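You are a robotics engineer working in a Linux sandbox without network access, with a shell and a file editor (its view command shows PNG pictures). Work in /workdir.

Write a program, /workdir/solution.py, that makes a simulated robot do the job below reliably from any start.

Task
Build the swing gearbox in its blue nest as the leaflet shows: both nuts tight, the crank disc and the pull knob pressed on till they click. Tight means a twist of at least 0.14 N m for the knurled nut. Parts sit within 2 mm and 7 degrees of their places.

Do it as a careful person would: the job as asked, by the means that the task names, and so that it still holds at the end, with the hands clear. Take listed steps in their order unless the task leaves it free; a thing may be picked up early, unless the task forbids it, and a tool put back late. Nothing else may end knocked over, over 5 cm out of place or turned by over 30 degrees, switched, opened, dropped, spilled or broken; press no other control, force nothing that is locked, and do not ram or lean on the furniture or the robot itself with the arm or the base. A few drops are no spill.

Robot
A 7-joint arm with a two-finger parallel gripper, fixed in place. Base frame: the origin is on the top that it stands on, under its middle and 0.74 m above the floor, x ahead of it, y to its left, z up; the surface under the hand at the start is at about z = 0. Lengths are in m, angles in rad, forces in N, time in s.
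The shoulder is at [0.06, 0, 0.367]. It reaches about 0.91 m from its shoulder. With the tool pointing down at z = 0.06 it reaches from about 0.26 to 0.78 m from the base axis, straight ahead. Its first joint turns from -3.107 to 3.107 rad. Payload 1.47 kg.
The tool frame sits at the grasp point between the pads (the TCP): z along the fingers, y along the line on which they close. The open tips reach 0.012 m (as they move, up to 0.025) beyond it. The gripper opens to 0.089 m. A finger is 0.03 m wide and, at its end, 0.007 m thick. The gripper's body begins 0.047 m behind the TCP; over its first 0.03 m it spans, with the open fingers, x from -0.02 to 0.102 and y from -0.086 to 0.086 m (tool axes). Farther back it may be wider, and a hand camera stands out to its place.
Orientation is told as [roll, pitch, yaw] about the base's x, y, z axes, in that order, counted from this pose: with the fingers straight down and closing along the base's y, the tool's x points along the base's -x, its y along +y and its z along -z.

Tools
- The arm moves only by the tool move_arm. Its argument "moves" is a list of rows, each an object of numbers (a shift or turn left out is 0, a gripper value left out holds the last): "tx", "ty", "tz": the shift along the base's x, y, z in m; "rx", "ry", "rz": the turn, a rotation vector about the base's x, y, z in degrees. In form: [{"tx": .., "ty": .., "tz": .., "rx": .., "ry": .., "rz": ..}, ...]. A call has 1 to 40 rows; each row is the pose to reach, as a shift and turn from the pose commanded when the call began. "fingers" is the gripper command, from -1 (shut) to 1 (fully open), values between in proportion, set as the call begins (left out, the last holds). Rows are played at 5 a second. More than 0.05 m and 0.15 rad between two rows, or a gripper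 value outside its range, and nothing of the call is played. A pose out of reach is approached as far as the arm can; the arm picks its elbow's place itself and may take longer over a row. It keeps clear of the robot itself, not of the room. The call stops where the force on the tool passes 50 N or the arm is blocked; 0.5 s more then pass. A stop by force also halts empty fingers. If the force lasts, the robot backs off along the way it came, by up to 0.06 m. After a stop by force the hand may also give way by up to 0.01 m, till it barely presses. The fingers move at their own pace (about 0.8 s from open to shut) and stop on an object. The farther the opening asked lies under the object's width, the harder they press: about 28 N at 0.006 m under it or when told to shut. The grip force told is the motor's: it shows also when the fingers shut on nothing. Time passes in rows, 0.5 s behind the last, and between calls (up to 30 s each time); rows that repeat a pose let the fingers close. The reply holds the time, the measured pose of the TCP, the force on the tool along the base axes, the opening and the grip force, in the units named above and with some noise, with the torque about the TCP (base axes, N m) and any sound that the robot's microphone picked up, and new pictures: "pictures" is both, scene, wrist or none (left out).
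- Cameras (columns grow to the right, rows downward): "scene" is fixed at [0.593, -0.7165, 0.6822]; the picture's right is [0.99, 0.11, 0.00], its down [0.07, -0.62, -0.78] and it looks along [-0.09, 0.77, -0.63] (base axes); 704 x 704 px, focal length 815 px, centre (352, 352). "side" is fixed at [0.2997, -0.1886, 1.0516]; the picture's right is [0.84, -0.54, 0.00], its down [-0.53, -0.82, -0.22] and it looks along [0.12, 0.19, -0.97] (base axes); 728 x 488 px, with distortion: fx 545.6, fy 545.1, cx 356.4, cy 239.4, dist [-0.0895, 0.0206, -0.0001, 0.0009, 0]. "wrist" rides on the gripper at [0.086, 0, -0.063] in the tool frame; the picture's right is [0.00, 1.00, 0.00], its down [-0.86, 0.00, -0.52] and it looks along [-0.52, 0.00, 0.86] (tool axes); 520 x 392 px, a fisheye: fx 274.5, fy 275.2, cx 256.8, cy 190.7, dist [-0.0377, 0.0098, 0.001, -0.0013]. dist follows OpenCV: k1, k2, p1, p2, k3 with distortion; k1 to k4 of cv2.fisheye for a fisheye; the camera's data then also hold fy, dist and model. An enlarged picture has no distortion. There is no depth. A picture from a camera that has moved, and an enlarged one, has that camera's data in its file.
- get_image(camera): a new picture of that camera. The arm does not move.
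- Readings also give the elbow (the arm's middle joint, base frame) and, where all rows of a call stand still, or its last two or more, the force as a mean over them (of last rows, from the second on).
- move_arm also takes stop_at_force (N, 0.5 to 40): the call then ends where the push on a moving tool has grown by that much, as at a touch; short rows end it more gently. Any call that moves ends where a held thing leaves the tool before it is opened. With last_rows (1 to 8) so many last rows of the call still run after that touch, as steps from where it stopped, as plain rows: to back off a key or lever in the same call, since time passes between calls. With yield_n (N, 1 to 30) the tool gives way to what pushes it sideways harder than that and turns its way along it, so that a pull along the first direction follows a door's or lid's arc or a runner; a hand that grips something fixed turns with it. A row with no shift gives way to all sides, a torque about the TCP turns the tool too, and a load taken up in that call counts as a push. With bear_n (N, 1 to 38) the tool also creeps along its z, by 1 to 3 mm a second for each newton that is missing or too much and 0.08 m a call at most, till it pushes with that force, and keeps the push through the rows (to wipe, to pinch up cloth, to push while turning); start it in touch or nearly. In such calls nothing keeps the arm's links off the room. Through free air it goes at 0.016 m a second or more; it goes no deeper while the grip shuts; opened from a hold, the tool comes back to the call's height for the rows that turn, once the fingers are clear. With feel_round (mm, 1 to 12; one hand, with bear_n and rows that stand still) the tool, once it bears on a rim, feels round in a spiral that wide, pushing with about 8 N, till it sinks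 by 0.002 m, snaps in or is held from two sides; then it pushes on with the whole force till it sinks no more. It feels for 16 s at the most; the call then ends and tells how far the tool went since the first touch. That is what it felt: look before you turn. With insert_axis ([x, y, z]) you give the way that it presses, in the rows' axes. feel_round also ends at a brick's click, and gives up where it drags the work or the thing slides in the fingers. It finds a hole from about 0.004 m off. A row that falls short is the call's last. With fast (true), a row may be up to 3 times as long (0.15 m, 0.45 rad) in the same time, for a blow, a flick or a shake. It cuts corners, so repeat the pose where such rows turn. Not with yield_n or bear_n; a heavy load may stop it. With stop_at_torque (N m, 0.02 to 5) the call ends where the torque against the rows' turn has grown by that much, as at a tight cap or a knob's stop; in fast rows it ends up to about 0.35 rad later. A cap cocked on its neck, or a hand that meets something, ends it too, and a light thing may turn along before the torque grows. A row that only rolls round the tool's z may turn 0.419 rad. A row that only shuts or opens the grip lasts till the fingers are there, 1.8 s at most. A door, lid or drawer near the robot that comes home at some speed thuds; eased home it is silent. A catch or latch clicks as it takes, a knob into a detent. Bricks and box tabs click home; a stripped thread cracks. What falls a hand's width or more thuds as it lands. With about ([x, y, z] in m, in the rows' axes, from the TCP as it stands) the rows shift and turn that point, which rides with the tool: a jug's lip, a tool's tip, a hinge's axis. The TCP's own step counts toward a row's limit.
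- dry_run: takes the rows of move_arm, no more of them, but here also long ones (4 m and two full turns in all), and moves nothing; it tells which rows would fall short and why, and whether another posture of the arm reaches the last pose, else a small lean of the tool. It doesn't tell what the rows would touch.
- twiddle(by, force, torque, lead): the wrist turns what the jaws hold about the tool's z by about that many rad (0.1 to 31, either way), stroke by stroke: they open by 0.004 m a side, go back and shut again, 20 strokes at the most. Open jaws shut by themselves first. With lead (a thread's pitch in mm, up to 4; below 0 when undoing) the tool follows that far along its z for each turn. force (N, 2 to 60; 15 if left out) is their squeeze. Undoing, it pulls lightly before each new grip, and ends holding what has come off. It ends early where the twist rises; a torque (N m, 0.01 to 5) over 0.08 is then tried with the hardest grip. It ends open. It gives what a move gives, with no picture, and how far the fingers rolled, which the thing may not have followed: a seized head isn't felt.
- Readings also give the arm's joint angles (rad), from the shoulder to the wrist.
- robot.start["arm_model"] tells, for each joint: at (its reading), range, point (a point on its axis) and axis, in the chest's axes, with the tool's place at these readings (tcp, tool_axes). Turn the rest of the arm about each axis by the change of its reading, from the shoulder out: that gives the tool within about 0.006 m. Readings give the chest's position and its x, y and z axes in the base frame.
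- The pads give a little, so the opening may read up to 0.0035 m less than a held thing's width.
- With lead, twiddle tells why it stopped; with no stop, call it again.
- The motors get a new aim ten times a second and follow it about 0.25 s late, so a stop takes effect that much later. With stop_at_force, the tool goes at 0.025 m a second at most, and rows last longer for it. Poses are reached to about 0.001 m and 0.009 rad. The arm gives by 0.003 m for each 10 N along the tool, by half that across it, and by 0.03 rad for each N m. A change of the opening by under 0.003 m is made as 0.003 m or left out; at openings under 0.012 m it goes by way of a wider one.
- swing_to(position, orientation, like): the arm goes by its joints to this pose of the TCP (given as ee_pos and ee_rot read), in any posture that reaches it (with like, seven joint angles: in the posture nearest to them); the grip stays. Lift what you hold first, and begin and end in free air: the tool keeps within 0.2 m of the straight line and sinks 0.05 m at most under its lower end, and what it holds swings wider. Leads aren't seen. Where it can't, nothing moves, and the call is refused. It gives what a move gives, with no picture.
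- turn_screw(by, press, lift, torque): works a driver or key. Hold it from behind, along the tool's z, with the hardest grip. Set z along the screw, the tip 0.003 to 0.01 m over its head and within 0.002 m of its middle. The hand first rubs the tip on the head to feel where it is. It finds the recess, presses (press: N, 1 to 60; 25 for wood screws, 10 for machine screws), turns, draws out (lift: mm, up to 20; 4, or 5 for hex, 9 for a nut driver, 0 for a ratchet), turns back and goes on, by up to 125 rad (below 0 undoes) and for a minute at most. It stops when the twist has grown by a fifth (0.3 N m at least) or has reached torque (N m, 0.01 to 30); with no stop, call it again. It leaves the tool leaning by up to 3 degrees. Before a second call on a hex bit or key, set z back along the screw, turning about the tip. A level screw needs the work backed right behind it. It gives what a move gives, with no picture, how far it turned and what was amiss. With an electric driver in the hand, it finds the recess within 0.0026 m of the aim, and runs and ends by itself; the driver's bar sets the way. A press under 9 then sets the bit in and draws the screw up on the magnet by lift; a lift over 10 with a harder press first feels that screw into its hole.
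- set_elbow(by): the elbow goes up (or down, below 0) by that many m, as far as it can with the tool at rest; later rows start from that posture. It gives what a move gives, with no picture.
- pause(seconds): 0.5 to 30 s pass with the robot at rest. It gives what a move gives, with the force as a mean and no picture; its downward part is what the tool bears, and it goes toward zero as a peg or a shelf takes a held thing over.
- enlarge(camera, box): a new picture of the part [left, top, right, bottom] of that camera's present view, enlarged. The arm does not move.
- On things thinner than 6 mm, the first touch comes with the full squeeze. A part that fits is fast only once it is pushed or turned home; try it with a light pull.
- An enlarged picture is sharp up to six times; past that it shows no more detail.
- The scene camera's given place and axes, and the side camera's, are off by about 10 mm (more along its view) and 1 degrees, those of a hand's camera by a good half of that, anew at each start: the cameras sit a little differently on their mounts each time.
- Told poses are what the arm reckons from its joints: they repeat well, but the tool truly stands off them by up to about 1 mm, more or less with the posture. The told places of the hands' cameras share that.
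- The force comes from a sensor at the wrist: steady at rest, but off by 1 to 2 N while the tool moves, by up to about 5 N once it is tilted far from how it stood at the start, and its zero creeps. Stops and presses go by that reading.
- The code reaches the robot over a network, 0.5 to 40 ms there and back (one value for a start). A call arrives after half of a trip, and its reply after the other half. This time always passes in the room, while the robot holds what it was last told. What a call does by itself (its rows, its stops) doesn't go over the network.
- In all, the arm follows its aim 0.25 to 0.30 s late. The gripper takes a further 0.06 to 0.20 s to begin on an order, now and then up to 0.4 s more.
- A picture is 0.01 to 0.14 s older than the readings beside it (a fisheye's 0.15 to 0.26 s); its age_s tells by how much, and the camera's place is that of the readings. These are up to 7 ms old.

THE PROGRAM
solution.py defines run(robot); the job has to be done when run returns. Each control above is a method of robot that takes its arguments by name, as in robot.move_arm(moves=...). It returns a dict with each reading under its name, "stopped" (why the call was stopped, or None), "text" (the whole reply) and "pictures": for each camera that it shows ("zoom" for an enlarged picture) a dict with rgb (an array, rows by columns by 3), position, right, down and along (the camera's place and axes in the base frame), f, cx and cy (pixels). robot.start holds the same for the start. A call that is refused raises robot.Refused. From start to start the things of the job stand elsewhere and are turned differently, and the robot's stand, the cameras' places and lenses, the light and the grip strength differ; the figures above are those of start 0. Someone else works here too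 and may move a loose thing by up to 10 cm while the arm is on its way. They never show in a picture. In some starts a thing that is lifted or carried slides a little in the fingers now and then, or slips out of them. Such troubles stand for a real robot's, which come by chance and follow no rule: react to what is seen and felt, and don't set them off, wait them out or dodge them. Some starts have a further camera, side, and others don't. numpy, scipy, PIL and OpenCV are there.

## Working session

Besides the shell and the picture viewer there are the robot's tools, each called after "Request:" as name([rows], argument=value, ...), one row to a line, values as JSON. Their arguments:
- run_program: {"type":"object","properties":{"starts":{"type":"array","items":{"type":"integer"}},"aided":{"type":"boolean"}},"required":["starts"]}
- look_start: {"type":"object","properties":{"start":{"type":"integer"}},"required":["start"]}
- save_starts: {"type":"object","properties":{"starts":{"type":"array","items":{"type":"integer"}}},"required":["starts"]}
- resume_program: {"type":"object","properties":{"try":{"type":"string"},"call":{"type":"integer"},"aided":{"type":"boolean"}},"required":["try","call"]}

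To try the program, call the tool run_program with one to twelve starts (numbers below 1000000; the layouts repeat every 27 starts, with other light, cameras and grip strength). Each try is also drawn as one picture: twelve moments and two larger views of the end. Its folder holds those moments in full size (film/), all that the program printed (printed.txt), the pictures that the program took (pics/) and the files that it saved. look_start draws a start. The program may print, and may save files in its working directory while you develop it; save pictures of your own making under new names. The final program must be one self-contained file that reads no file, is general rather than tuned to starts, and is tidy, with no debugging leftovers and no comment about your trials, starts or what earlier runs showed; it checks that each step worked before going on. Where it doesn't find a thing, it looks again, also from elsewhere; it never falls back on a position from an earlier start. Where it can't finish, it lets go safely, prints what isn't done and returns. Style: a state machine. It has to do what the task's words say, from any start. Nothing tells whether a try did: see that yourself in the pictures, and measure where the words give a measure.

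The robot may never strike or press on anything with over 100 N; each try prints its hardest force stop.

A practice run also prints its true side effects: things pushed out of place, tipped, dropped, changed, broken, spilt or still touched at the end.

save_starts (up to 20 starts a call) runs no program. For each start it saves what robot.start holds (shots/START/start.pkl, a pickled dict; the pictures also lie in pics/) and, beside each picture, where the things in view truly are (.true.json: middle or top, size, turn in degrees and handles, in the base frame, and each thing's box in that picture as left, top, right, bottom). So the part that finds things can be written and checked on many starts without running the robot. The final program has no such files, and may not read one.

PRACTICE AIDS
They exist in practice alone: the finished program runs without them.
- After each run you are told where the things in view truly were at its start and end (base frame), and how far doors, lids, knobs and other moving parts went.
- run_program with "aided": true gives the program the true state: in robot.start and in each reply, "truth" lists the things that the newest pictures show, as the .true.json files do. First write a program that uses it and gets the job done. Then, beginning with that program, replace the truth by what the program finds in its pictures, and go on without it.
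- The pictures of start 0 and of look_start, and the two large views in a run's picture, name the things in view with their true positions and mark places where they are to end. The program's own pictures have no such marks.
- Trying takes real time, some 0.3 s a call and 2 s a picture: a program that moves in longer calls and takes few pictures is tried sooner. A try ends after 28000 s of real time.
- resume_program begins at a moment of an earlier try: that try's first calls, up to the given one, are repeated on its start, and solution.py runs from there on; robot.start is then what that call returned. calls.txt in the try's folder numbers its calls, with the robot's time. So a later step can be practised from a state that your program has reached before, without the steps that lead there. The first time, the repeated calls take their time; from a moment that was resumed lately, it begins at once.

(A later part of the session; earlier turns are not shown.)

```bash
cd /workdir && cat src/c_vis.py src/f_bench.py
```

```text
# ---------------------------------------------------------------- pictures

@dataclass
class Patch:
    """A patch of colour: its place (x along its length), size, pixels, and how much mat lies round it."""
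    pose: np.ndarray
    length: float
    width: float
    area: np.ndarray
    on_mat: float


class View:
    """One picture, its camera, and its colours as they compare with the bench's mat."""

    def __init__(self, picture, mat=None):
        self.rgb = picture['rgb']
        self.size = np.array(self.rgb.shape[1::-1])
        self.told = self.eye = frame(picture['right'], picture['down'], picture['along'], picture['position'])
        self.focal = np.array([picture['f'], picture.get('fy', picture['f'])])
        self.centre = np.array([picture['cx'], picture['cy']])
        self.fisheye, self.dist = picture.get('model') == 'fisheye', picture.get('dist', (0, 0))
        self.hand = []
        self.smooth = cv2.GaussianBlur(self.rgb.astype(np.float32), (0, 0), 0.9)
        red, green, blue = np.moveaxis(np.log(self.smooth + 6), -1, 0)
        tint = np.dstack([red - green, blue - green, green])
        greenish = (red - green < -0.3) & (blue < green) & (green > 3.4)
        self.mat = np.median(tint[greenish], 0) if greenish.mean() > 0.02 or mat is None else mat
        self.tint = tint - self.mat

    def bend(self, r):
        """The distance from the picture's centre, over the focal length, for a ray of slope r."""
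        r = np.arctan(r) if self.fisheye else r
        return r * (1 + self.dist[0] * r ** 2 + self.dist[1] * r ** 4)

    def pixels(self, points):
        """The pixels of points given in the camera's frame."""
        slope = points[..., :2] / np.maximum(points[..., 2:], 1e-4)
        r = np.linalg.norm(slope, axis=-1, keepdims=True) + 1e-12
        return self.centre + self.focal * slope * self.bend(r) / r

    def project(self, points):
        return self.pixels(apply(inverse(self.eye), points))

    def ground(self, pixels, height=0.0):
        """Where the rays of these pixels meet a level plane."""
        bent = (np.asarray(pixels, float) - self.centre) / self.focal
        radius = np.linalg.norm(bent, axis=-1, keepdims=True) + 1e-12
        slopes = np.tan(np.linspace(0, 1.4 if self.fisheye else 1.1, 400))
        slope = bent / radius * np.interp(radius, self.bend(slopes), slopes)
        rays = np.concatenate([slope, np.ones_like(radius)], -1) @ self.eye[:3, :3].T
        return self.eye[:3, 3] + rays * (height - self.eye[2, 3]) / np.minimum(rays[..., 2:], -1e-3)

    def inside(self, pixels, border=2):
        return np.all((pixels > border) & (pixels < self.size - 1 - border), -1)

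    def scale(self, point):
        """Pixels to the metre at a point."""
        return self.focal[0] / max(apply(inverse(self.eye), point)[2], 0.01)

    def hidden(self, points, bodies):
        hidden = np.zeros(len(points), bool)
        for body in bodies + self.hand:
            T = inverse(body.pose)
            slack = 0.8 * MM if any(body is hand for hand in self.hand) else -0.2 * MM
            hidden |= body.shape.hides(apply(T, points), apply(T, self.eye[:3, 3]), slack)
        return hidden

    def mask(self, colour):
        """The pixels of a named colour."""
        red, blue, light = np.moveaxis(self.tint, -1, 0)
        neutral = (red > 0.27) & (red < 0.85) & (blue > -0.12) & (blue < 0.42)
        if colour == 'mat':
            return (red < np.where(light < -0.7, 0.16, 0.27)) & (np.abs(blue - 0.3 * red) < 0.17)
        if colour == 'blue':
            return (blue > 0.45) & (red < 0.45)
        if colour == 'red':
            return (red > 0.95) & (blue > -0.3)
        if colour == 'yellow':
            return blue < -0.35
        if colour == 'black':
            return (neutral & (light < -0.2)) | ((np.abs(red - 0.2) < 0.1) & (light < -0.7))
        if colour == 'cream':
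            return (red > 0.2) & (red < 0.75) & (blue > -0.2) & (blue < 0.11)
        if colour == 'white':
            return neutral & (light > -0.2)
        return neutral

    def silhouette(self, mask):
        """The view with no other edges than those of a mask."""
        view = copy.copy(self)
        view.smooth = cv2.GaussianBlur(np.dstack([np.float32(mask) * 100] * 3), (0, 0), 1.5)
        return view

    def outline(self, body):
        """The pixels that a body covers."""
        mask = np.zeros(self.rgb.shape[:2], np.uint8)
        T, border = inverse(self.eye) @ body.pose, np.float32([(0, 0), (1, 0), (1, 1), (0, 1)] * self.size)
        for hull in body.shape.hulls:
            points = apply(T, hull)
            points = points[points[:, 2] > 0.01]
            if len(points) > 2:
                area, shown = cv2.intersectConvexConvex(cv2.convexHull(np.float32(self.pixels(points))), border)
                if area > 0:
                    cv2.fillConvexPoly(mask, np.int32(shown * 8), 1, shift=3)
        return mask > 0

    def clear(self, bodies=()):
        """The pixels that neither the hand nor any of these bodies covers."""
        covered = np.zeros(self.rgb.shape[:2], np.uint8)
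        for body in [*self.hand, *bodies]:
            covered |= self.outline(body)
        return cv2.dilate(covered, np.ones((7, 7))) == 0

    def sample(self, image, points):
        """An image's values at the pixels of some points; 0 outside the picture."""
        pixels = self.project(points)
        column, row = np.moveaxis(np.clip(np.rint(pixels), 0, self.size - 1).astype(int), -1, 0)
        return image[row, column] * self.inside(pixels, 0)

    def patches(self, mask, height, closing=1):
        """The connected patches of a mask, as they would lie on a level plane."""
        mask = cv2.morphologyEx(np.uint8(mask), cv2.MORPH_CLOSE, np.ones((2 * closing + 1,) * 2))
        mat = self.mask('mat')
        found = []
        for contour in cv2.findContours(mask, cv2.RETR_EXTERNAL, cv2.CHAIN_APPROX_NONE)[0]:
            if len(contour) < 8:
                continue
            border = np.float32(self.ground(contour[:, 0], height)[:, :2] / MM)
            (x, y), sides, angle = cv2.minAreaRect(border)
            area = cv2.drawContours(np.zeros_like(mask), [contour], 0, 1, -1)
            ring = cv2.dilate(area, np.ones((11, 11))) > cv2.dilate(area, np.ones((5, 5)))
            found.append(Patch(flat(x * MM, y * MM, height, (angle + 90 * (sides[1] > sides[0])) * DEG),
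                               max(sides) * MM, min(sides) * MM, area > 0, mat[ring].mean() if ring.any() else 0.0))
        return found

    def contrasts(self, pixels, normals, width, run):
        """Colour steps along each normal, averaged over a run of edge: their strengths and offsets."""
        offsets = np.arange(-width - 2, width + 3)
        across = pixels[:, None] + offsets[:, None] * normals[:, None]
        tangents = normals[:, None, ::-1] * [1, -1]
        profile = np.mean([cv2.remap(self.smooth, np.float32(across + s * run * tangents), None, cv2.INTER_LINEAR,
                                     borderMode=cv2.BORDER_REPLICATE) for s in np.linspace(-1, 1, 7)], 0)
        change = profile[:, 2:] - profile[:, :-2]
        step = np.sqrt((change ** 2).mean(2) + 4 * change.var(2))
        before, here, after = step[:, :-2], step[:, 1:-1], step[:, 2:]
        contrast = here / (profile[:, 2:-2].mean(2) + 40)
        strength = ((here >= before) & (here > after)) * contrast ** 2 / (contrast ** 2 + 0.05 ** 2)
        shift = np.clip((after - before) / (2 * (2 * here - before - after) + 1e-6), -0.5, 0.5)
        return strength, offsets[2:-2] + shift


class Edges:
    """The visible edges of a body in a view, and how they move with the unknowns of a fit."""

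    def __init__(self, view, body, blockers, places):
        eye = inverse(places[0])[:3, 3]
        points, tangents = body.shape.edges(eye)
        pixels = view.pixels(apply(places[0], points))
        keep = view.inside(pixels) & (apply(places[0], points)[:, 2] > 0.01)
        keep[keep] = ~view.hidden(apply(body.pose, points[keep]),
                                  [body] + [b for b in blockers if b.shape is not body.shape])
        points, tangents, self.pixels = points[keep], tangents[keep], pixels[keep]
        self.normals = unit(view.pixels(apply(places[0], points + 1e-4 * tangents)) - self.pixels)[:, ::-1] * [1, -1]
        self.motion = np.stack([((view.pixels(apply(T, points)) - self.pixels) * self.normals).sum(1)
                                for T in places[1:]], 1)
        self.view, self.scale = view, view.scale(body.middle)
        self.noise = np.full(len(points), np.hypot(0.6, 0.12 * MM * self.scale))

    def measure(self, width):
        return self.view.contrasts(self.pixels, self.normals, width, max(1.5, 0.9 * MM * self.scale))


def fit(scene, spread, blockers=()):
    """Finds the unknowns x for which the edges of scene(x) lie on edges in the pictures.

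    scene(x) lists (view, camera pose, body); spread is how far from 0 each unknown may well be.
    Gives x and the share of the edges that were found.
    """
    spread = np.asarray(spread, float)
    random, u, support = np.random.default_rng(0), np.zeros(len(spread)), 0.0
    for reach in (1.0, 0.2, 0.0):
        trials = [scene((u + d) * spread) for d in np.vstack([0 * u, 0.02 * np.eye(len(u))])]
        groups = [Edges(sights[0][0], sights[0][2], list(blockers), [inverse(eye) @ b.pose for _, eye, b in sights])
                  for sights in zip(*trials)]
        groups = [g for g in groups if len(g.pixels) > 5]
        if not groups:
            return u * spread, 0.0
        J = np.vstack([g.motion for g in groups]) / 0.02
        noise = np.concatenate([g.noise for g in groups])
        weight = np.concatenate([np.full(len(g.noise), min(1, 60 / len(g.noise))) for g in groups])
        sway = reach * np.linalg.norm(J, axis=1)
        width = int(np.clip(2.5 * np.percentile(sway, 90) + 3 * noise.max(), 4, 90))
        strength, offset = map(np.vstack, zip(*[g.measure(width) for g in groups]))
        blur = np.maximum(noise, 0.12 * sway)
        starts = [0 * u]
        if reach:
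            sigma = float(np.median(blur))
            table = np.minimum(cv2.GaussianBlur(np.float32(strength), (2 * int(3 * sigma) + 1, 1), sigma) * 2.5 * sigma, 1)
            tries = reach * random.normal(size=(2000, len(u))) * random.uniform(0.3, 1.3, (2000, 1))
            some = slice(None, None, 1 + len(J) // 500)
            column = np.clip(np.rint(tries @ J[some].T).astype(int) + width, 0, 2 * width)
            merit = table[some][np.arange(column.shape[1]), column] @ weight[some]
            starts += list(tries[np.argsort(-merit)[:4]])
        results = []
        for d in starts:
            for sigma in np.linspace(1.5 * blur, noise, 8):
                error = offset - (J @ d)[:, None]
                likely = strength ** 2 * np.exp(-0.5 * (error / sigma[:, None]) ** 2)
                total = likely.sum(1) + 1e-9
                w = weight * total / (total + 0.15) / sigma ** 2
                pull = J.T @ (w * (likely * error).sum(1) / total) - (u + d)
                d = d + np.linalg.solve(J.T @ (w[:, None] * J) + np.eye(len(u)), pull)
            found = (strength * np.exp(-0.5 * ((offset - (J @ d)[:, None]) / (1.5 * noise[:, None])) ** 2)).max(1)
            results.append((found @ weight - 0.25 * (u + d) @ (u + d), found @ weight / weight.sum(), d))
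        _, support, d = max(results, key=lambda result: result[0])
        u = u + d
    return u * spread, support


def fit_body(body, views, shift, turn=(0, 0, 0), blockers=(), axes=np.eye(3)):
    """Fits a body's pose, free to shift along and to turn about the given axes by about so much.

    The pose is as the last view has it; the cameras of the others may be a little off against that.
    """
    def moved(x):
        return Body(body.shape, shifted(turned(body.pose, axes @ x[3:6], body.middle), axes @ x[:3]))

    def scene(x):
        trial, drifts = moved(x), np.r_[x[6:], 0, 0, 0].reshape(-1, 3)
        return [(view, shifted(view.eye, drift), trial) for view, drift in zip(views, drifts)]

    x, support = fit(scene, np.r_[shift, turn, [0.4 * MM] * 3 * (len(views) - 1)], blockers)
    return moved(x), support


def by_mark(kind, body, views):
    """The body, turned about its axis so that its mark is where the views show it."""
    if not kind.mark:
        return body
    sign, points = kind.mark
    poses = body.pose @ kind.symmetry
    redness = [sum(view.sample(view.tint[..., 0], apply(T, np.array(points) * MM)).mean() for view in views)
               for T in poses]
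    return Body(body.shape, poses[np.argmax(sign * np.array(redness))])


def find_nest(views):
    """The pose of the blue patch most like the nest, but for half a turn; or None."""
    found = []
    for view in views:
        for patch in view.patches(view.mask('blue'), 10 * MM):
            misfit = abs(np.log(patch.length / 0.175 + 1e-9)) + abs(np.log(patch.width / 0.09 + 1e-9))
            if misfit < 0.8 and patch.on_mat > 0.3 and np.linalg.norm((patch.pose[:3, 3] - SHOULDER)[:2]) < 0.85:
                found.append((misfit - 0.3 * patch.on_mat, shifted(patch.pose, -10 * MM * Z)))
    return min(found, key=lambda item: item[0])[1] if found else None


def find_leaflet(views, nest):
    """The leaflet's pose, from the line where its paper meets the mat behind the nest; or None."""
    xs = np.linspace(-205, 205, 28)
    paper = [(x, 6, 6) for x in xs] + [(x, 6, 6) for x in (-205, -198, 198, 205) for _ in range(3)]
    mat = [(x, -8, 0) for x in xs] + [(x, 2, 0) for x in (-222, -215, 215, 222) for _ in range(3)]
    points, sign = np.array(paper + mat) * MM, np.repeat([1, -1], len(paper))
    images = [cv2.blur(np.float32(1 - 2 * view.mask('mat')) * view.clear(ROBOT), (3, 3)) for view in views]
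    random, best, spread = np.random.default_rng(0), np.array([0, 0.17, 0]), np.array([0.2, 0.1, 0.22])
    for count in (5000, 1200, 500):
        x, y, yaw = (best + spread * random.uniform(-1, 1, (count, 3))).T[..., None]
        at = apply(nest, np.stack([x + np.cos(yaw) * points[:, 0] - np.sin(yaw) * points[:, 1],
                                   y + np.sin(yaw) * points[:, 0] + np.cos(yaw) * points[:, 1],
                                   0 * x + points[:, 2]], -1))
        seen = np.clip(sum(view.sample(image, at) for view, image in zip(views, images)), -1, 1)
        merit = (seen * sign).mean(1)
        best, spread = np.c_[x, y, yaw][merit.argmax()], spread * [0.35, 0.15, 0.2]
    if merit.max() < 0.6:
        return None
    board = Body(LEAFLET.shape, nest @ flat(best[0], best[1], 0, best[2]) @ LEAFLET.pose)
    board, _ = fit_body(board, views, (4 * MM, 2 * MM, 0.1 * MM), (0, 0, 0.7 * DEG), ROBOT, nest[:3, :3])
    return board.pose @ inverse(LEAFLET.pose)


# ---------------------------------------------------------------- the bench

def hull_of(mask):
    """The convex hull of a mask's larger patches."""
    points = cv2.findNonZero(cv2.erode(np.uint8(mask), np.ones((5, 5))))
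    hull = np.zeros(mask.shape, np.uint8)
    return (hull if points is None else cv2.fillConvexPoly(hull, cv2.convexHull(points), 1)) > 0


def grown(mask, pixels):
    """A mask, grown (or shrunk, below 0) by so many pixels."""
    if pixels < 0:
        return ~grown(~mask, -pixels)
    return cv2.distanceTransform(np.uint8(~mask), cv2.DIST_L2, 3) <= pixels


def weighed(image, stencil):
    return cv2.filter2D(image, -1, stencil, borderType=cv2.BORDER_REPLICATE)


class Bench:
    """The nest and the racks, what has been built so far, and a map of the loose things round them."""

    CELL = 2 * MM
    CORNER = np.array([-0.6, -0.5])
    LIKENESS = np.float32([0, 0, 0.45, 1])      # of the four layers to the part that is sought

    def __init__(self, nest, plate, furniture):
        self.nest, self.racks, self.furniture = Body(NEST, nest), Body(RACKS, nest), furniture
        self.plate = plate
        self.built = [Body(PLATE, pose())]      # in the plate's frame
        xs, ys = np.meshgrid(*[np.arange(low, -low, self.CELL) for low in self.CORNER])
        self.grid = apply(nest, np.dstack([xs, ys, 0 * xs]))
        self.taken = np.ones(xs.shape, bool)    # cells that have not been seen to be free
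        self.gaps = np.zeros(xs.shape)

    def assembly(self, plate=None):
        return [Body(body.shape, (self.plate if plate is None else plate) @ body.pose) for body in self.built]

    def fixtures(self):
        return [self.nest, self.racks, *self.assembly()]

    def surface(self, points):
        """The height of what a part would rest on under these points; thin pins do not count."""
        heights = np.arange(0.5, 40) * MM
        columns = (np.asarray(points) * [1, 1, 0])[..., None, None, :] + np.outer(heights, Z)
        columns = columns + np.array([X, -X, Y, -Y])[:, None] * 2.6 * MM
        solid = np.any([body.distance(columns) < 0 for body in self.fixtures()], 0)
        return np.where(solid, heights + 0.5 * MM, 0).max(-1).min(-1)

    def settled(self, body):
        """The body as it would come to rest from there, tipping over any edge under it."""
        points = body.points[::3]
        arms = points - body.middle
        best = linprog([1, 0, 0], -np.c_[np.ones(len(arms)), arms[:, 1], -arms[:, 0]],
                       points[:, 2] - self.surface(points), bounds=[(None, None), (-0.45, 0.45), (-0.45, 0.45)]).x
        return Body(body.shape, shifted(turned(body.pose, np.r_[best[1:], 0], body.middle), best[0] * Z))

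    def sunk(self, body):
        """How deep a body reaches into what is under it; below 0 if it floats."""
        points = body.points[::3]
        return np.max(self.surface(points) - points[:, 2])

    def rested(self, body, view):
        """The body, moved along the line of sight till it just touches what is under it."""
        sight, lack = body.middle - view.eye[:3, 3], self.sunk(body)
        return Body(body.shape, shifted(body.pose, sight / sight[2] * lack)) if abs(lack) < 8 * MM else body

    def layers(self, view, kind):
        """For each pixel: 0 hidden, 1 background, 2 some loose thing, 3 a loose thing of this kind's colour."""
        alike, gearbox = view.mask(kind.colour), ~view.clear(self.assembly())
        background = view.mask('mat') | (view.mask('blue') & ~view.clear([self.nest]))
        background |= view.mask('cream') & ~view.clear([self.racks])
        free = view.clear(ROBOT + self.furniture[:1]) & hull_of(background)
        if kind.colour in ('grey', 'white'):
            free &= ~gearbox
        else:
            twins = [LABEL] * (kind.colour == 'red') + [body for body in self.built if body.shape is kind.shape]
            free &= view.clear([Body(body.shape, self.plate @ body.pose) for body in twins])
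            background = np.where(grown(gearbox, -4), ~alike, background | (gearbox & ~alike))
        return np.uint8(free) * (1 + ~background + (~background & alike))

    def note(self, view, part=None):
        """Brings the map up to date with a view; the part that is about to be taken is left out."""
        layers = self.layers(view, COVER_KIND)
        known = ~view.clear(self.fixtures())
        if part is not None:
            known |= grown(view.outline(part), 3 * MM * view.scale(part.middle))
        layers[known & view.clear()] = 1
        seen = view.sample(layers, self.grid + 3 * MM * Z)
        loose = cv2.morphologyEx(np.uint8(seen > 1), cv2.MORPH_OPEN, np.ones((3, 3)))
        self.taken = np.where(seen > 0, loose > 0, self.taken)
        self.gaps = (cv2.distanceTransform(np.uint8(~self.taken), cv2.DIST_L2, 5) - 0.5) * self.CELL

    def distance(self, points):
        """The distance from points to the loose things on the map."""
        cells = np.rint((apply(inverse(self.nest.pose), points)[..., :2] - self.CORNER) / self.CELL).astype(int)
        column, row = np.moveaxis(np.clip(cells, 0, np.array(self.gaps.shape[::-1]) - 1), -1, 0)
        return np.maximum(self.gaps[row, column], points[..., 2] - Arm.CLUTTER + 3 * MM)

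    def stencils(self, outline):
        """For each turn of an outline on the grid: the turn, its inside and a band round it."""
        half = int(np.linalg.norm(outline) * MM / 2 / self.CELL) + 6
        u, v = np.meshgrid(*[np.arange(-half, half + 1) * self.CELL / MM] * 2)
        for yaw in np.arange(0, np.pi, 10 * DEG if len(outline) > 1 else np.pi):
            a, b = u * np.cos(yaw) + v * np.sin(yaw), v * np.cos(yaw) - u * np.sin(yaw)
            out = np.hypot(a, b) - outline[0] / 2
            if len(outline) > 1:
                out = np.maximum(np.abs(a) - outline[0] / 2, np.abs(b) - outline[1] / 2)
            yield yaw, *[np.float32(mask / mask.sum()) for mask in (out < -0.5, (out > 2.5) & (out < 9))]

    def leads(self, kind, views, least=0.45):
        """The places where these views show something like a part of this kind, best first."""
        layers = np.array([view.sample(self.layers(view, kind), self.grid + kind.face * MM * Z) for view in views])
        count = (layers > 0).sum(0)
        like = np.float32(self.LIKENESS[layers].sum(0) / np.maximum(count, 1))
        inner, outer = np.where(count, like, np.float32(0.2)), np.where(count, like, np.float32(0.3))
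        yaws, scores = zip(*[(yaw, weighed(inner, inside) - weighed(outer, band))
                             for yaw, inside, band in self.stencils(kind.outline)])
        score, turn, found = np.max(scores, 0), np.argmax(scores, 0), []
        while len(found) < 4 and score.max() > least:
            cell = np.unravel_index(score.argmax(), score.shape)
            point = self.grid[cell]
            found.append(flat(*point[:2], self.surface(point), yaw_of(self.nest.pose) + yaws[turn[cell]]))
            score[np.linalg.norm(self.grid - point, axis=2) < 0.8 * kind.outline[0] * MM] = 0
        return found

    def likeness(self, kind, body, view):
        """How well the body's outline in a view is filled with its colour and set off from what is round it."""
        layers, outline = self.layers(view, kind), view.outline(body)
        pixels = MM * view.scale(body.middle)
        inside, band = grown(outline, -0.5 * pixels), grown(outline, 3.5 * pixels) & ~grown(outline, pixels)
        values = np.where(layers, self.LIKENESS[layers], 0.5)
        return values[inside].mean() - values[band].mean() if inside.any() and band.any() else 0.0

    def identify(self, kind, place, views, disturbed):
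        """The part, in the pose that best explains what the views show at a place; or None.

        Unless it has been disturbed, or fits badly, it is taken to be the right way up.
        """
        def tried(body, shift, rise, tilt, handicap):
            yaw = 5 * DEG if kind.mark or angle_between(body.pose[:3, 2], Z) > 20 * DEG else 0
            body, support = fit_body(by_mark(kind, body, views), pictures, np.array([shift, shift, rise]) * MM,
                                     (tilt * DEG, tilt * DEG, yaw), self.fixtures())
            likeness = min(self.likeness(kind, body, view) for view in views)
            handicap += 0.025 * len(views) * np.clip(self.sunk(body) / MM - 1.2, 0, 6)
            return support + likeness - handicap, support, likeness, body

        def fallen(tilt, spin):
            body = kind.lying(place @ spin, tilt)
            bulk, seen = body.points.mean(0), views[0].project(apply(place, kind.face * MM * Z))
            return Body(body.shape, shifted(body.pose, views[0].ground(seen, bulk[2]) - bulk))

        pictures = [view.silhouette(self.layers(view, kind) == 3) if kind.shiny else view for view in views]
        trials = [tried(kind.lying(place), 2.5, 0.7, 0.2, 0)]
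        settled = self.settled(trials[0][-1])
        if kind.tilt(settled.pose) > 2 * DEG or gap_between(settled.pose, trials[0][-1].pose) > 2.5 * MM:
            trials.append(tried(settled, 1.5, 1.5, 3, 0))
        if disturbed or max(trial[0] for trial in trials) < 1.2:
            trials += [tried(fallen(tilt, spin), 3, 1, 2, 0.02 if disturbed else 0.1)
                       for tilt in kind.falls for spin in SPINS[::36 if tilt == 180 else 2]]
        trials += [tried(trial[-1], 2.5, 3, 7, 0.26 / len(views))
                   for trial in sorted(trials, key=lambda trial: -trial[0])[:3]]
        _, support, likeness, body = max(trials, key=lambda trial: trial[0])
        debug('identify', kind.name, [np.round(t[1:3], 2).tolist() for t in trials[:3]], len(trials), round(support, 2), round(likeness, 2), body.middle, round(kind.tilt(body.pose) / DEG))
        if support + likeness < 0.9 or likeness < 0.45:
            return None
        return by_mark(kind, body if len(views) > 1 else self.rested(body, views[0]), views)

    def sight(self, view, blockers=()):
        """The poses of the plate and the nest as this view has them; notes how the plate now lies in the nest."""
        def moved(x):
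            return shifted(turned(pose(), x[3:6], self.nest.middle), x[:3]), self.plate @ flat(x[6], x[7], 0, x[8])

        def scene(x):
            drift, plate = moved(x)
            return [(view, view.eye, Body(b.shape, drift @ b.pose)) for b in (self.nest, *self.assembly(plate))]

        spread = np.r_[[MM] * 3, [0.15 * DEG] * 3, 0.7 * MM, 0.7 * MM, 0.5 * DEG]
        x, support = fit(scene, spread, [*blockers, self.nest, *self.assembly()])
        debug('sight', round(support, 2), np.round(x / np.r_[[MM] * 3, [DEG] * 3, MM, MM, DEG], 2))
        if support < 0.25:
            raise Trouble('the nest was not seen well')
        drift, self.plate = moved(x)
        return drift @ self.plate, drift @ self.nest.pose
```

```bash
cd /workdir && cat src/g_plan.py
```

```text
# ---------------------------------------------------------------- choosing poses

@dataclass
class Way:
    """A pose for the hand, the pose in free air that it is reached from, and the arm's posture there."""
    cost: float
    index: int
    goal: np.ndarray
    before: np.ndarray
    q: np.ndarray


class Planner:
    """Chooses how to take a part and how to put it down, by clearance, reach and uprightness."""

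    SLACK = 9 * MM                              # by how much the fingers are wider than a part they pass
    LEAN = 47 * DEG                             # the most that the hand leans
    REGRIP = 9.0                                # the demerit of putting a part down to take it anew
    STROKE = 2.3                                # how far the wrist rolls in one stroke on a nut

    def __init__(self, arm, bench):
        self.arm, self.bench = arm, bench

    def ways(self, goals, openings, bodies, lean=LEAN, load=None, upward=False):
        """The ways to these poses from free air, along the fingers or straight down, best first."""
        arm, goals = self.arm, np.asarray(goals)
        leans = np.arccos(np.clip(-goals[:, 2, 2], -1, 1))
        index = np.flatnonzero(leans < lean)
        for opening in openings:
            index = index[room(goals[index], opening, [], 0.0) > 0.7 * MM]
        if not len(index):
            return []
        backs = np.tile(Z, (len(index), 1)) if upward else -goals[index, :3, 2]
        befores = arm.cleared(goals[index], backs, max(openings), load)
        gap = np.min([room(goals[index], opening, bodies) for opening in openings]
                     + [room(goals[index] + share * (befores - goals[index]), max(openings), bodies)
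                        for share in (0.2, 0.45)], 0)
        beside = np.min([room(T, max(openings), arm.furniture + ROBOT) for T in (goals[index], befores)], 0)
        costs = 4 * np.maximum(1 - gap / (5 * MM), 0) ** 2 + 4 * np.maximum(1 - beside / 0.025, 0) ** 2
        free = (gap > 0.3 * MM) & (beside > 5 * MM)
        if not free.any():
            return []
        index, befores, costs = index[free], befores[free], costs[free] + 0.05 * leans[index[free]] / DEG
        which, q, strain = arm.chain.postures(goals[index])
        if not len(which):
            return []
        above, more = arm.chain.solve(befores[which], q)
        costs = costs[which] + np.maximum(strain, more)
        costs[np.minimum(arm.arm_room(q), arm.arm_room(above)) < 0.01] = np.inf
        return [Way(costs[i], index[which[i]], goals[index[which[i]]], befores[which[i]], above[i])
                for i in np.argsort(costs) if np.isfinite(costs[i])]

    def seatings(self, step, tool, width):
        """The ways to seat a part that the tool holds so; one for each of its symmetric turns at the most."""
        bench, kind, screwed = self.bench, step.kind, step.fastening == 'screw'
        if screwed and np.linalg.norm(tool[:2, 3] - tool[:2, 2] * (tool[2, 3] - 8 * MM) / tool[2, 2]) > 2 * MM:
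            return []
        goals = shifted(bench.plate @ step.seat, step.landing * MM * Z) @ kind.symmetry @ tool
        ways = self.ways(goals, (width, width + 7 * MM), [bench.nest, *bench.assembly()], (5 if screwed else 25) * DEG,
                         Body(kind.shape, inverse(tool)), upward=True)
        if screwed:
            rolls = np.array([flat(0, 0, 0, a) for a in np.linspace(0, self.STROKE, 10)])
            ways = [way for way in ways if way.q[6] < self.arm.chain.high[6] - self.STROKE - 0.2
                    and room(way.goal @ rolls, width + 8 * MM, self.arm.furniture + ROBOT).min() > 8 * MM]
            for way in ways:
                way.cost += 0.8 * angle_between(way.goal[:3, 2], -Z) / DEG
        return ways

    def pickings(self, step, part, tried):
        """Grips and ways to take a part, best first.

        Those from which it can be seated directly are preferred, and those unlike the grips tried in vain.
        """
        kind, found = step.kind, []

        def least(grip):
            steep = (grip.pitch > 25 * DEG) * (self.REGRIP + 0.1 * np.clip(grip.pitch - self.LEAN, 0, 30 * DEG) / DEG)
            return grip.cost + steep + sum(3 * (other.width == grip.width) + (other is grip) for other in tried)

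        for grip in sorted(kind.grips, key=least):
            if found and least(grip) > 0.8 * min(way.cost for _, way in found):
                break
            ways = self.ways(part.pose @ kind.symmetry @ grip.tool, (grip.width, grip.width + self.SLACK),
                             [*self.bench.fixtures(), self.bench])
            seatings = self.seatings(step, grip.tool, grip.width) if ways else []
            for way in ways:
                onward = [seating.cost + kind.misturn(seating.index, way.index) + 0.3 * effort(way.q, seating.q)
                          for seating in seatings]
                way.cost += least(grip) + min(onward + [self.REGRIP * (grip.pitch <= 25 * DEG)])
                found.append((grip, way))
        return sorted(found, key=lambda item: item[1].cost + 0.3 * effort(self.arm.q, item[1].q))

    def pressings(self, cap, height, opening, spins):
        """The ways to set the fingertips on the top of a cap; if the hand must lean, it leans across their edge."""
        top = apply(cap.pose, height * Z)
        goals = [turned(flat(*top, yaw_of(cap.pose)) @ spin, np.cross(outward(top), Z) * lean * DEG)
                 @ DOWN @ pose(-fingertip(opening) * Z) for lean in (0, 4, 8, 12) for spin in spins]
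        ways = self.ways(goals, (opening,), self.bench.assembly(), upward=True)
        for way in ways:
            way.cost += 20 * abs(way.goal[2, 0])
        return ways

    def set_downs(self, kind, load, width):
        """The ways to put the held part down on a free spot, as nearly upright as the hand can lean."""
        bench, tool = self.bench, self.arm.tool
        upright = min((pose(turn=Y * lean * DEG) @ DOWN for lean in sorted(range(-45, 46), key=abs)),
                      key=lambda T: round(kind.tilt(T @ load.pose) / (1.5 * DEG)))
        height = max(-apply(upright, load.points)[:, 2].min(), MM - room([upright], width, [], 0.0)[0])
        upright = shifted(upright, np.r_[-apply(upright, load.middle)[:2], height])
        spots = bench.grid[::10, ::10].reshape(-1, 3)
        gaps = np.min([body.distance(spots + 3 * MM * Z) for body in [bench, *bench.fixtures()]], 0)
        gaps = np.min([gaps, *[body.distance(spots + 0.07 * Z) - 0.06 for body in bench.furniture + ROBOT]], 0)
        costs = (np.linalg.norm(spots - tool[:3, 3], axis=1) + 5 * np.maximum(kind.shape.radius + 0.05 - gaps, 0)
                 + 3 * np.maximum(np.abs(np.linalg.norm((spots - SHOULDER)[:, :2], axis=1) - 0.45) - 0.12, 0))
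        goals = [pose(spot * [1, 1, 0]) @ spin @ upright for spot in spots[np.argsort(costs)[:8:2]] for spin in SPINS[::2]]
        return self.ways(goals, (width, width + self.SLACK), [*bench.fixtures(), bench], load=load, upward=True)
```

```bash
cd /workdir && cat src/h_job.py
```

```text
# ---------------------------------------------------------------- the job

class Job:
    """The state machine. Each state is a method that gives the next state, or raises Trouble."""

    PATIENCE = 10                               # so many troubles are borne in one step

    def __init__(self, robot):
        self.robot = robot
        self.arm = Arm(robot)
        self.eyes = Eyes(robot, self.arm)
        self.bench = self.planner = None
        self.steps = list(STEPS)                # what is still to be done
        self.troubles = 0
        self.overview = []                      # the first wide views of the bench
        self.leads, self.dismissed = [], []     # places to look at for the part, and those that were in vain
        self.emptied = []                       # places that parts have been taken from
        self.tried = []                         # grips that have failed in this step
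        self.lookouts = []                      # points to take wide views of when the leads run out
        self.place, self.views = None, []       # where the part was last seen, and the views of it
        self.part = self.grip = self.way = self.goal = self.centred = None
        self.height = 0.0                       # how high the part was last seen to stand above its seat
        self.placed = False                     # whether the part has been left at its seat
        self.fastened = False                   # whether the twist on a nut has risen

    @property
    def step(self):
        return self.steps[0]

    @property
    def kind(self):
        return self.step.kind

    def run(self):
        state = self.start
        while state and self.troubles < self.PATIENCE + 3:
            debug('STATE', state.__name__)
            try:
                state = state()
            except (Trouble, self.robot.Refused) as trouble:
                print(f'{state.__name__}: {trouble}')
                debug('TROUBLE', trouble)
                self.troubles += 1
                state = self.recover if self.troubles < self.PATIENCE else self.give_up
        if self.steps:
            print('Not done:', ', '.join(step.kind.name for step in self.steps))
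        else:
            print('The gearbox is built.')

    # -- getting to know the bench

    def start(self):
        arm = self.arm
        arm.line(shifted(arm.aimed, Z * max(0.0, arm.floor + 0.03 - arm.tool[2, 3])), opening=FULL_OPENING)
        self.place = find_nest(self.eyes.first.values())
        return self.search_nest if self.place is None else self.survey

    def search_nest(self):
        """Looks for the nest from high over the middle of the mat, each time from another side."""
        scene = self.eyes.first['scene']
        mat = scene.ground(np.argwhere(scene.mask('mat'))[::50, ::-1])
        self.eyes.go_and_see(np.median(mat, 0), 0.42, (10, 20), apply(SPINS[self.troubles * 10 % 36], X))
        self.place = find_nest([self.eyes.picture(camera) for camera in self.eyes.first])
        if self.place is None:
            raise Trouble('the nest was not seen')
        return self.survey

    def survey(self):
        """Measures the nest and its plate, the leaflet behind them, and how the hand's camera sits."""
        arm, eyes, nest = self.arm, self.eyes, self.place
        wide, close = [], []
        for side in sorted((nest[:3, 1], -nest[:3, 1]), key=lambda side: side @ arm.tool[:3, 0]):
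            eyes.go_and_see(nest[:3, 3], 0.39, (10, 20), side)
            wide.append(eyes.picture())
            nest = find_nest(wide[-1:])
            if nest is None:
                raise Trouble('the nest was not where it had seemed to be')
            close.append(eyes.close_up(nest[:3, 3], 0.115))
        eyes.trim_by_fingers([eyes.lens, *wide])
        eyes.retrim(eyes.trim, close)
        nest = fit_body(Body(NEST, nest), close, (3 * MM, 3 * MM, MM), (0, 0, 2 * DEG))[0].pose
        self.fence_off(wide, nest)

        eyes.go_and_see(apply(nest, PLATE_TOP * MM * Z), 0.18, (30,))
        close.append(eyes.close_up(apply(nest, PLATE_TOP * MM * Z), 0.1))
        eyes.trim_by_fingers([eyes.lens, *wide, close[-1]])
        eyes.retrim(eyes.trim, close)
        nest = eyes.trim_by_nest(close, [fit_body(Body(NEST, nest), [view], np.array([4, 4, 3]) * MM,
                                                  np.array([0.6, 0.6, 2]) * DEG)[0].pose for view in close])
        eyes.retrim(eyes.trim, wide)
        plate, support = max((fit_body(Body(PLATE, nest @ spin), close, np.array([0.7, 0.7, 0.2]) * MM,
                                       (0, 0, 0.6 * DEG), [Body(NEST, nest)]) for spin in SPINS[::18]),
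                             key=lambda result: result[1])
        if support < 0.42:
            raise Trouble('the plate was not seen in the nest')
        nest = min(nest @ SPINS[::18], key=lambda T: twist_between(T, plate.pose))
        debug('survey', round(support, 2), nest[:3, 3], yaw_of(nest) / DEG, apply(inverse(nest), plate.pose[:3, 3]) / MM, eyes.trim[:3, 3] / MM)
        self.fence_off(wide, nest)
        self.bench = Bench(nest, plate.pose, arm.furniture)
        self.planner, self.overview = Planner(arm, self.bench), wide
        for view in wide:
            self.bench.note(view)
        return self.begin_step

    def fence_off(self, views, nest):
        """Finds the leaflet, on either long side of the nest; from then on the hand may go low."""
        for spin in SPINS[::18]:
            leaflet = find_leaflet(views, nest @ spin)
            if leaflet is not None:
                self.arm.furniture = [Body(LEAFLET.shape, leaflet @ LEAFLET.pose), Body(LEAFLET_BACK, leaflet),
                                      Body(WALLS, nest @ spin)]
                self.arm.work, self.arm.floor = [Body(WORKSPACE, shifted(nest, 0.05 * Z))], Arm.CLUTTER
                return
        raise Trouble('the leaflet was not seen')

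    def keep_above(self, part):
        """From now on, free air over the gearbox begins above this part."""
        space = self.arm.work[0].pose
        self.arm.work = [Body(WORKSPACE, shifted(space, Z * max(0.0, part.points[:, 2].max() - space[2, 3])))]

    # -- finding a part

    def begin_step(self):
        if not self.steps:
            return self.finish
        debug('STEP', self.kind.name)
        self.troubles, self.tried, self.placed, self.fastened = 0, [], False, False
        leads = [lead for lead in self.bench.leads(self.kind, self.overview)
                 if all(gap_between(lead, place) > 0.015 for place in self.emptied)]
        return self.seek(leads[:1], (leads + [self.bench.plate])[0][:3, 3])

    def seek(self, leads, near):
        """Sets out the search: these leads, then wide views of a point, of the nest and of all round it."""
        nest = self.bench.nest.pose
        ring = [apply(nest, (x, y, 0)) for x, y in [(0.3, 0.05), (0.3, -0.2), (0, -0.25), (-0.3, -0.2), (-0.3, 0.05)]]
        self.leads, self.dismissed = leads, []
        self.lookouts = [(near * [1, 1, 0], None), (nest[:3, 3], nest[:3, 1]), (nest[:3, 3], -nest[:3, 1]),
                         *[(point, None) for point in ring]]
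        return self.find

    def look_round(self):
        """Takes the next wide view, for new leads."""
        if not self.lookouts:
            self.troubles += 3
            raise Trouble(f'the {self.kind.name} was not found')
        point, facing = self.lookouts.pop(0)
        if self.eyes.try_to_see(point, 0.33, (10, 20), facing):
            view = self.eyes.picture()
            self.bench.note(view)
            self.leads = [lead for lead in self.bench.leads(self.kind, [view])
                          if all(gap_between(lead, place) > 0.012 for place in self.dismissed)][:2]
        return self.find

    def find(self):
        """Looks closely at the next lead."""
        if not self.leads:
            return self.look_round
        kind, lead = self.kind, self.leads.pop(0)
        self.dismissed.append(lead)
        centre = apply(lead, kind.face * MM * Z)
        if not self.eyes.try_to_see(centre, 0.19, (5, 12)):
            return self.find
        self.views = [self.eyes.close_up(centre, 0.055 + 0.6 * kind.shape.radius)]
        for self.place in self.bench.leads(kind, self.views, 0.3)[:2]:
            self.part = self.bench.identify(kind, self.place, self.views, self.troubles > 0)
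            if self.part is not None:
                self.bench.note(self.views[0], self.part)
                return self.approach
        return self.find

    # -- taking it

    def approach(self):
        """Brings the open hand near the part, and measures the part again from there."""
        arm, kind = self.arm, self.kind
        for self.grip, self.way in self.planner.pickings(self.step, self.part, self.tried)[:6]:
            arm.open_to(self.grip.width + Planner.SLACK)
            if arm.travel(self.way.before, self.way.q):
                break
        else:
            raise Trouble(f'there is no way to take the {kind.name}')
        debug('grip', self.grip.width, round(self.grip.pitch / DEG), round(self.grip.cost, 2), round(self.way.cost, 2), self.way.q)
        self.views.append(self.eyes.close_up(self.part.middle, kind.shape.radius + 0.015))
        self.part = self.bench.identify(kind, self.place, self.views, self.troubles > 0)
        if self.part is None:
            raise Trouble(f'the {kind.name} is no longer where it was')
        self.goal = min(self.part.pose @ kind.symmetry @ self.grip.tool, key=lambda T: twist_between(T, self.way.goal))
        as_planned = gap_between(self.goal, self.way.goal) < 3.5 * MM and twist_between(self.goal, self.way.goal) < 6 * DEG
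        return self.grasp if as_planned or len(self.views) > 3 else self.approach

    def grasp(self):
        """Goes down round the part, pinches it and lifts it."""
        arm, width = self.arm, self.grip.width
        goal = shifted(self.goal, Z * max(0.0, 0.7 * MM - room([self.goal], width, [], 0.0)[0]))
        self.tried.append(self.grip)
        arm.line(shifted(goal, self.way.before[:3, 3] - self.way.goal[:3, 3]))
        if arm.feel_to(goal, 1.5 * MM) and gap_between(arm.tool, goal) > 2 * MM:
            raise Trouble(f'the fingers met something beside the {self.kind.name}')
        if not arm.pinch(width):
            raise Trouble(f'the fingers did not close on the {self.kind.name}')
        held = inverse(arm.tool) @ self.part.pose
        arm.load = Body(self.kind.shape, shifted(held, -Y * apply(held, self.grip.middle)[1]))
        self.emptied.append(self.place)
        arm.rise()
        arm.clicked = False
        self.tried.pop()
        return self.carry

    def carry(self):
        """Brings the part over its seat, or goes on to put it down for a better grip."""
        self.check_hold()
        self.way = self.arm.take(self.seatings())
        return self.set_down if self.way is None else self.aim

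    def check_hold(self):
        if self.arm.dropped():
            raise Trouble(f'the {self.kind.name} slipped out of the fingers')

    def seatings(self):
        ways = self.planner.seatings(self.step, inverse(self.arm.load.pose), self.grip.width)
        for way in ways:
            way.cost += self.kind.misturn(way.index)
        return [way for way in ways if np.isfinite(way.cost)]

    def measure_load(self):
        """Measures how the part lies in the fingers; gives it where it now is."""
        arm = self.arm
        self.check_hold()
        expected = Body(arm.load.shape, arm.tool @ arm.load.pose)
        view = self.eyes.close_up(expected.middle, expected.shape.radius + 0.01)
        self.check_hold()
        expected = Body(arm.load.shape, arm.tool @ arm.load.pose)
        trials = [(*fit_body(expected, [view], np.array(shift) * MM, np.array(turn) * DEG, axes=arm.tool[:3, :3]), handicap)
                  for shift, turn, handicap in [((0.6, 0.3, 0.8), (0.15, 0.8, 1), 0), ((2, 0.3, 4), (0.15, 7, 1), 0.1)]]
        held, support, _ = max(trials, key=lambda trial: trial[1] - trial[2])
        debug('held', [(round(t[1], 2), np.round(apply(inverse(arm.tool), t[0].middle) / MM - arm.load.middle / MM, 1), np.round(arm.tool[:3, :3].T @ turn_between(expected.pose, t[0].pose) / DEG, 1)) for t in trials])
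        arm.load = Body(held.shape, inverse(arm.tool) @ held.pose)
        return held

    def set_down(self):
        """Puts the part down on a free spot, to take it anew."""
        self.troubles += 1
        self.put_down()
        if self.troubles >= self.PATIENCE:
            return self.give_up
        return self.seek([self.place], self.place[:3, 3])

    def put_down(self):
        arm = self.arm
        self.measure_load()
        way = arm.take(self.planner.set_downs(self.kind, arm.load, self.grip.width))
        if way is None:
            raise Trouble(f'there is no free spot for the {self.kind.name}')
        self.check_hold()
        arm.feel_to(shifted(way.goal, 6 * MM * Z), 0.0)
        arm.feel_to(shifted(way.goal, -4 * MM * Z), 6 * MM, 2 * MM)
        self.place = flat(*apply(arm.tool, arm.load.middle)[:2])
        self.let_go(-arm.tool[:3, 2])

    def let_go(self, direction=Z):
        self.arm.release()
        self.arm.rise(direction)

    # -- seating it

    def landing(self):
        """Where the part comes to rest before it is fastened."""
        return shifted(self.bench.plate @ self.step.seat, self.step.landing * MM * Z)

    def sight(self, blocker):
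        centre = apply(self.bench.plate, 0.025 * Z)
        view = self.eyes.close_up(centre, 0.085)
        return view, *self.bench.sight(view, [blocker])

    def aim(self):
        """Measures the held part and its seat with the one camera, and lines them up."""
        arm, step = self.arm, self.step
        held = self.measure_load()
        ways = [way for way in self.seatings() if twist_between(way.goal, arm.tool) < 22 * DEG
                and abs(way.q[4] - arm.q[4]) < 1]
        if not ways:
            raise Trouble(f'the {self.kind.name} lies askew in the fingers')
        self.way = min(ways, key=lambda way: way.cost + 0.05 * twist_between(way.goal, arm.tool) / DEG)
        _, plate, nest = self.sight(held)
        self.goal, self.centred = [shifted(T @ step.seat, step.landing * MM * Z) @ self.kind.symmetry[self.way.index]
                                   @ inverse(arm.load.pose) for T in (plate, nest)]
        arm.line(arm.cleared([self.goal], Z, arm.opening, arm.load)[0])
        return self.insert

    def insert(self):
        """Lowers the part till it bears; if that is too early, it feels round for the way in."""
        arm, step, goal = self.arm, self.step, self.goal
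        self.check_hold()
        entry = shifted(goal, (step.entry - step.landing + 2.5) * MM * Z)
        if gap_between(arm.aimed, entry) > 6 * MM and arm.feel_to(entry, 0.0):
            raise Trouble(f'the {self.kind.name} met something above its place')
        if step.centring and not arm.feel_to(shifted(goal, 5 * MM * Z), 0.0, 2 * MM, (3.5, 10)):
            goal = self.centred
            arm.line(shifted(goal, 5 * MM * Z), stop_at_force=10)
        arm.feel_to(shifted(goal, -4 * MM * Z), 5 * MM, 2 * MM, (3.5, 10))
        if not self.is_down(goal):
            arm.stay(3, bear_n=8, feel_round=3, insert_axis=[0, 0, -1])
            if not self.is_down(goal):
                raise Trouble(f'the {self.kind.name} did not go into its place')
        self.keep_above(Body(self.kind.shape, self.landing()))
        if step.fastening == 'screw':
            return self.tighten
        self.placed = True
        self.let_go()
        return self.check

    def is_down(self, goal):
        """Whether the held part is as low as it is with the tool at the goal; it may have slid in the fingers."""
        self.check_hold()
        debug('height', round((self.arm.tool[2, 3] - goal[2, 3]) / MM, 1), np.round((self.arm.tool[:2, 3] - goal[:2, 3]) / MM, 1))
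        return (self.arm.tool[2, 3] - goal[2, 3] < self.step.slack * MM
                or self.measure_load().pose[2, 3] - self.landing()[2, 3] < (self.step.slack - 0.5) * MM)

    def tighten(self):
        """Runs the nut down its stud till the twist has risen.

        The arm creeps as it rolls to and fro, so it often starts afresh; near its own body, after each stroke.
        """
        arm, square, rolled = self.arm, self.arm.tool, 0.0
        turn = Planner.STROKE if np.linalg.norm((square[:3, 3] - SHOULDER)[:2]) < 0.22 else 4 * Planner.STROKE
        travel = np.clip((square @ arm.load.pose)[2, 3] - self.landing()[2, 3], -self.step.landing * MM, 0.0)
        travel += self.step.landing * MM
        arm.load, self.placed = None, True
        while True:
            reply = arm.read(self.robot.twiddle(by=turn, force=15, torque=TORQUE, lead=THREAD_PITCH))
            self.fastened, rolled = 'torque' in str(reply['stopped']), rolled + turn
            arm.open_to(self.grip.width + 8 * MM)
            arm.rise()
            if reply['stopped'] or rolled > 20 * np.pi or not arm.travel(self.way.before, self.way.q):
                return self.check
            arm.feel_to(shifted(square, -Z * min(travel, rolled / (2 * np.pi) * THREAD_PITCH * MM)), 1.5 * MM)

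    def regrip(self):
        """Takes hold of a nut that is on its stud but not tight."""
        arm, width = self.arm, self.grip.width
        self.troubles += 2
        arm.open_to(width + 8 * MM)
        self.way = arm.take(self.planner.seatings(self.step, self.grip.tool, width))
        if self.way is None or not self.sits():
            return self.check
        goal = shifted(self.way.goal, self.part.pose[:3, 3] - self.landing()[:3, 3])
        arm.feel_to(goal, 1.5 * MM)
        if gap_between(arm.tool, goal) > 2 * MM or not arm.pinch(width):
            self.let_go()
            return self.check
        arm.load = Body(self.kind.shape, inverse(goal) @ self.part.pose)
        return self.tighten

    def press(self):
        """Presses the cap on from above, ever harder till it clicks. The fingers straddle a crank pin."""
        arm, kind = self.arm, self.kind
        opening, spins = (11 * MM, SPINS[::18]) if kind.mark else (0.0, SPINS)
        height = self.kind.shape.pieces[self.kind.shape.pieces[:, 4] > 5 * MM, 7].max()
        arm.open_to(opening)
        arm.rise()
        way = arm.take(self.planner.pressings(self.part, height, opening, spins))
        if way is None:
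            raise Trouble(f'there is no way to press on the {kind.name}')
        arm.feel_to(shifted(way.goal, -4 * MM * Z), 6 * MM, 2 * MM)
        for force in (12, 24, 38, 38):
            if not arm.clicked:
                arm.stay(10, bear_n=force, insert_axis=[0, 0, -1])
        arm.line(way.before)
        if not arm.clicked:
            self.troubles += 3
        return self.check

    def sits(self):
        """Whether the part is seen in its place."""
        step, kind, bench = self.step, self.kind, self.bench
        try:
            view, plate, _ = self.sight(Body(kind.shape, bench.plate @ step.seat))
        except Trouble:
            return False
        seat = plate @ step.seat
        self.part, support = fit_body(by_mark(kind, Body(kind.shape, seat), [view]), [view], np.array([0.4, 0.4, 2]) * MM,
                                      np.array([1.5, 1.5, 1.5]) * DEG, bench.assembly(plate))
        off = self.part.pose[:3, 3] - seat[:3, 3]
        tilt = angle_between(self.part.pose[:3, 2], seat[:3, 2])
        debug('check', round(support, 2), np.round(off / MM, 1), round(tilt / DEG, 1), self.fastened)
        self.height = off[2]
        return (support > 0.35 and np.linalg.norm(off[:2]) < 1.6 * MM and tilt < 5 * DEG
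                and self.height < (1.2 + step.landing) * MM)

    def check(self):
        """Looks whether the part sits in its place; in doubt, also from other sides."""
        step, kind, bench = self.step, self.kind, self.bench
        centre, (x, y, _) = apply(bench.plate, step.seat[:3, 3]), bench.plate[:3, :3].T
        if not (self.sits() or any(self.eyes.try_to_see(centre, 0.16, (30, 38), side) and self.sits() for side in (y, x, -x))):
            self.placed = False
            raise Trouble(f'the {kind.name} does not sit in its place')
        self.keep_above(self.part)
        if step.fastening == 'press' and not self.arm.clicked:
            return self.press if self.troubles < self.PATIENCE else self.give_up
        if step.fastening == 'screw' and not (self.fastened and self.height < 1.5 * MM):
            return self.regrip if self.troubles < self.PATIENCE else self.give_up
        bench.built.append(Body(kind.shape, step.seat))
        self.steps.pop(0)
        return self.begin_step

    # -- ending, well or badly

    def recover(self):
        """Gets the hand into free air, and goes on with what it holds or looks for the part again."""
        arm = self.arm
        if self.bench is None:
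            return self.search_nest
        if not self.steps:
            return None
        if arm.load is not None and not arm.dropped():
            arm.rise()
            return self.carry if self.troubles % 3 else self.set_down
        near = apply(arm.tool, fingertip(arm.opening) * Z)
        self.placed |= arm.load is not None and np.linalg.norm((arm.tool @ arm.load.pose - self.landing())[:2, 3]) < 0.01
        self.let_go()
        return self.check if self.placed else self.seek([], near)

    def give_up(self):
        """Puts down whatever is held and takes the hand away."""
        if self.arm.load is not None and not self.arm.dropped():
            self.arm.rise()
            self.put_down()
        return self.finish

    def finish(self):
        self.let_go()
        self.arm.line(shifted(self.arm.aimed, 0.06 * Z))
        self.arm.open_to(FULL_OPENING)


def run(robot):
    Job(robot).run()
```

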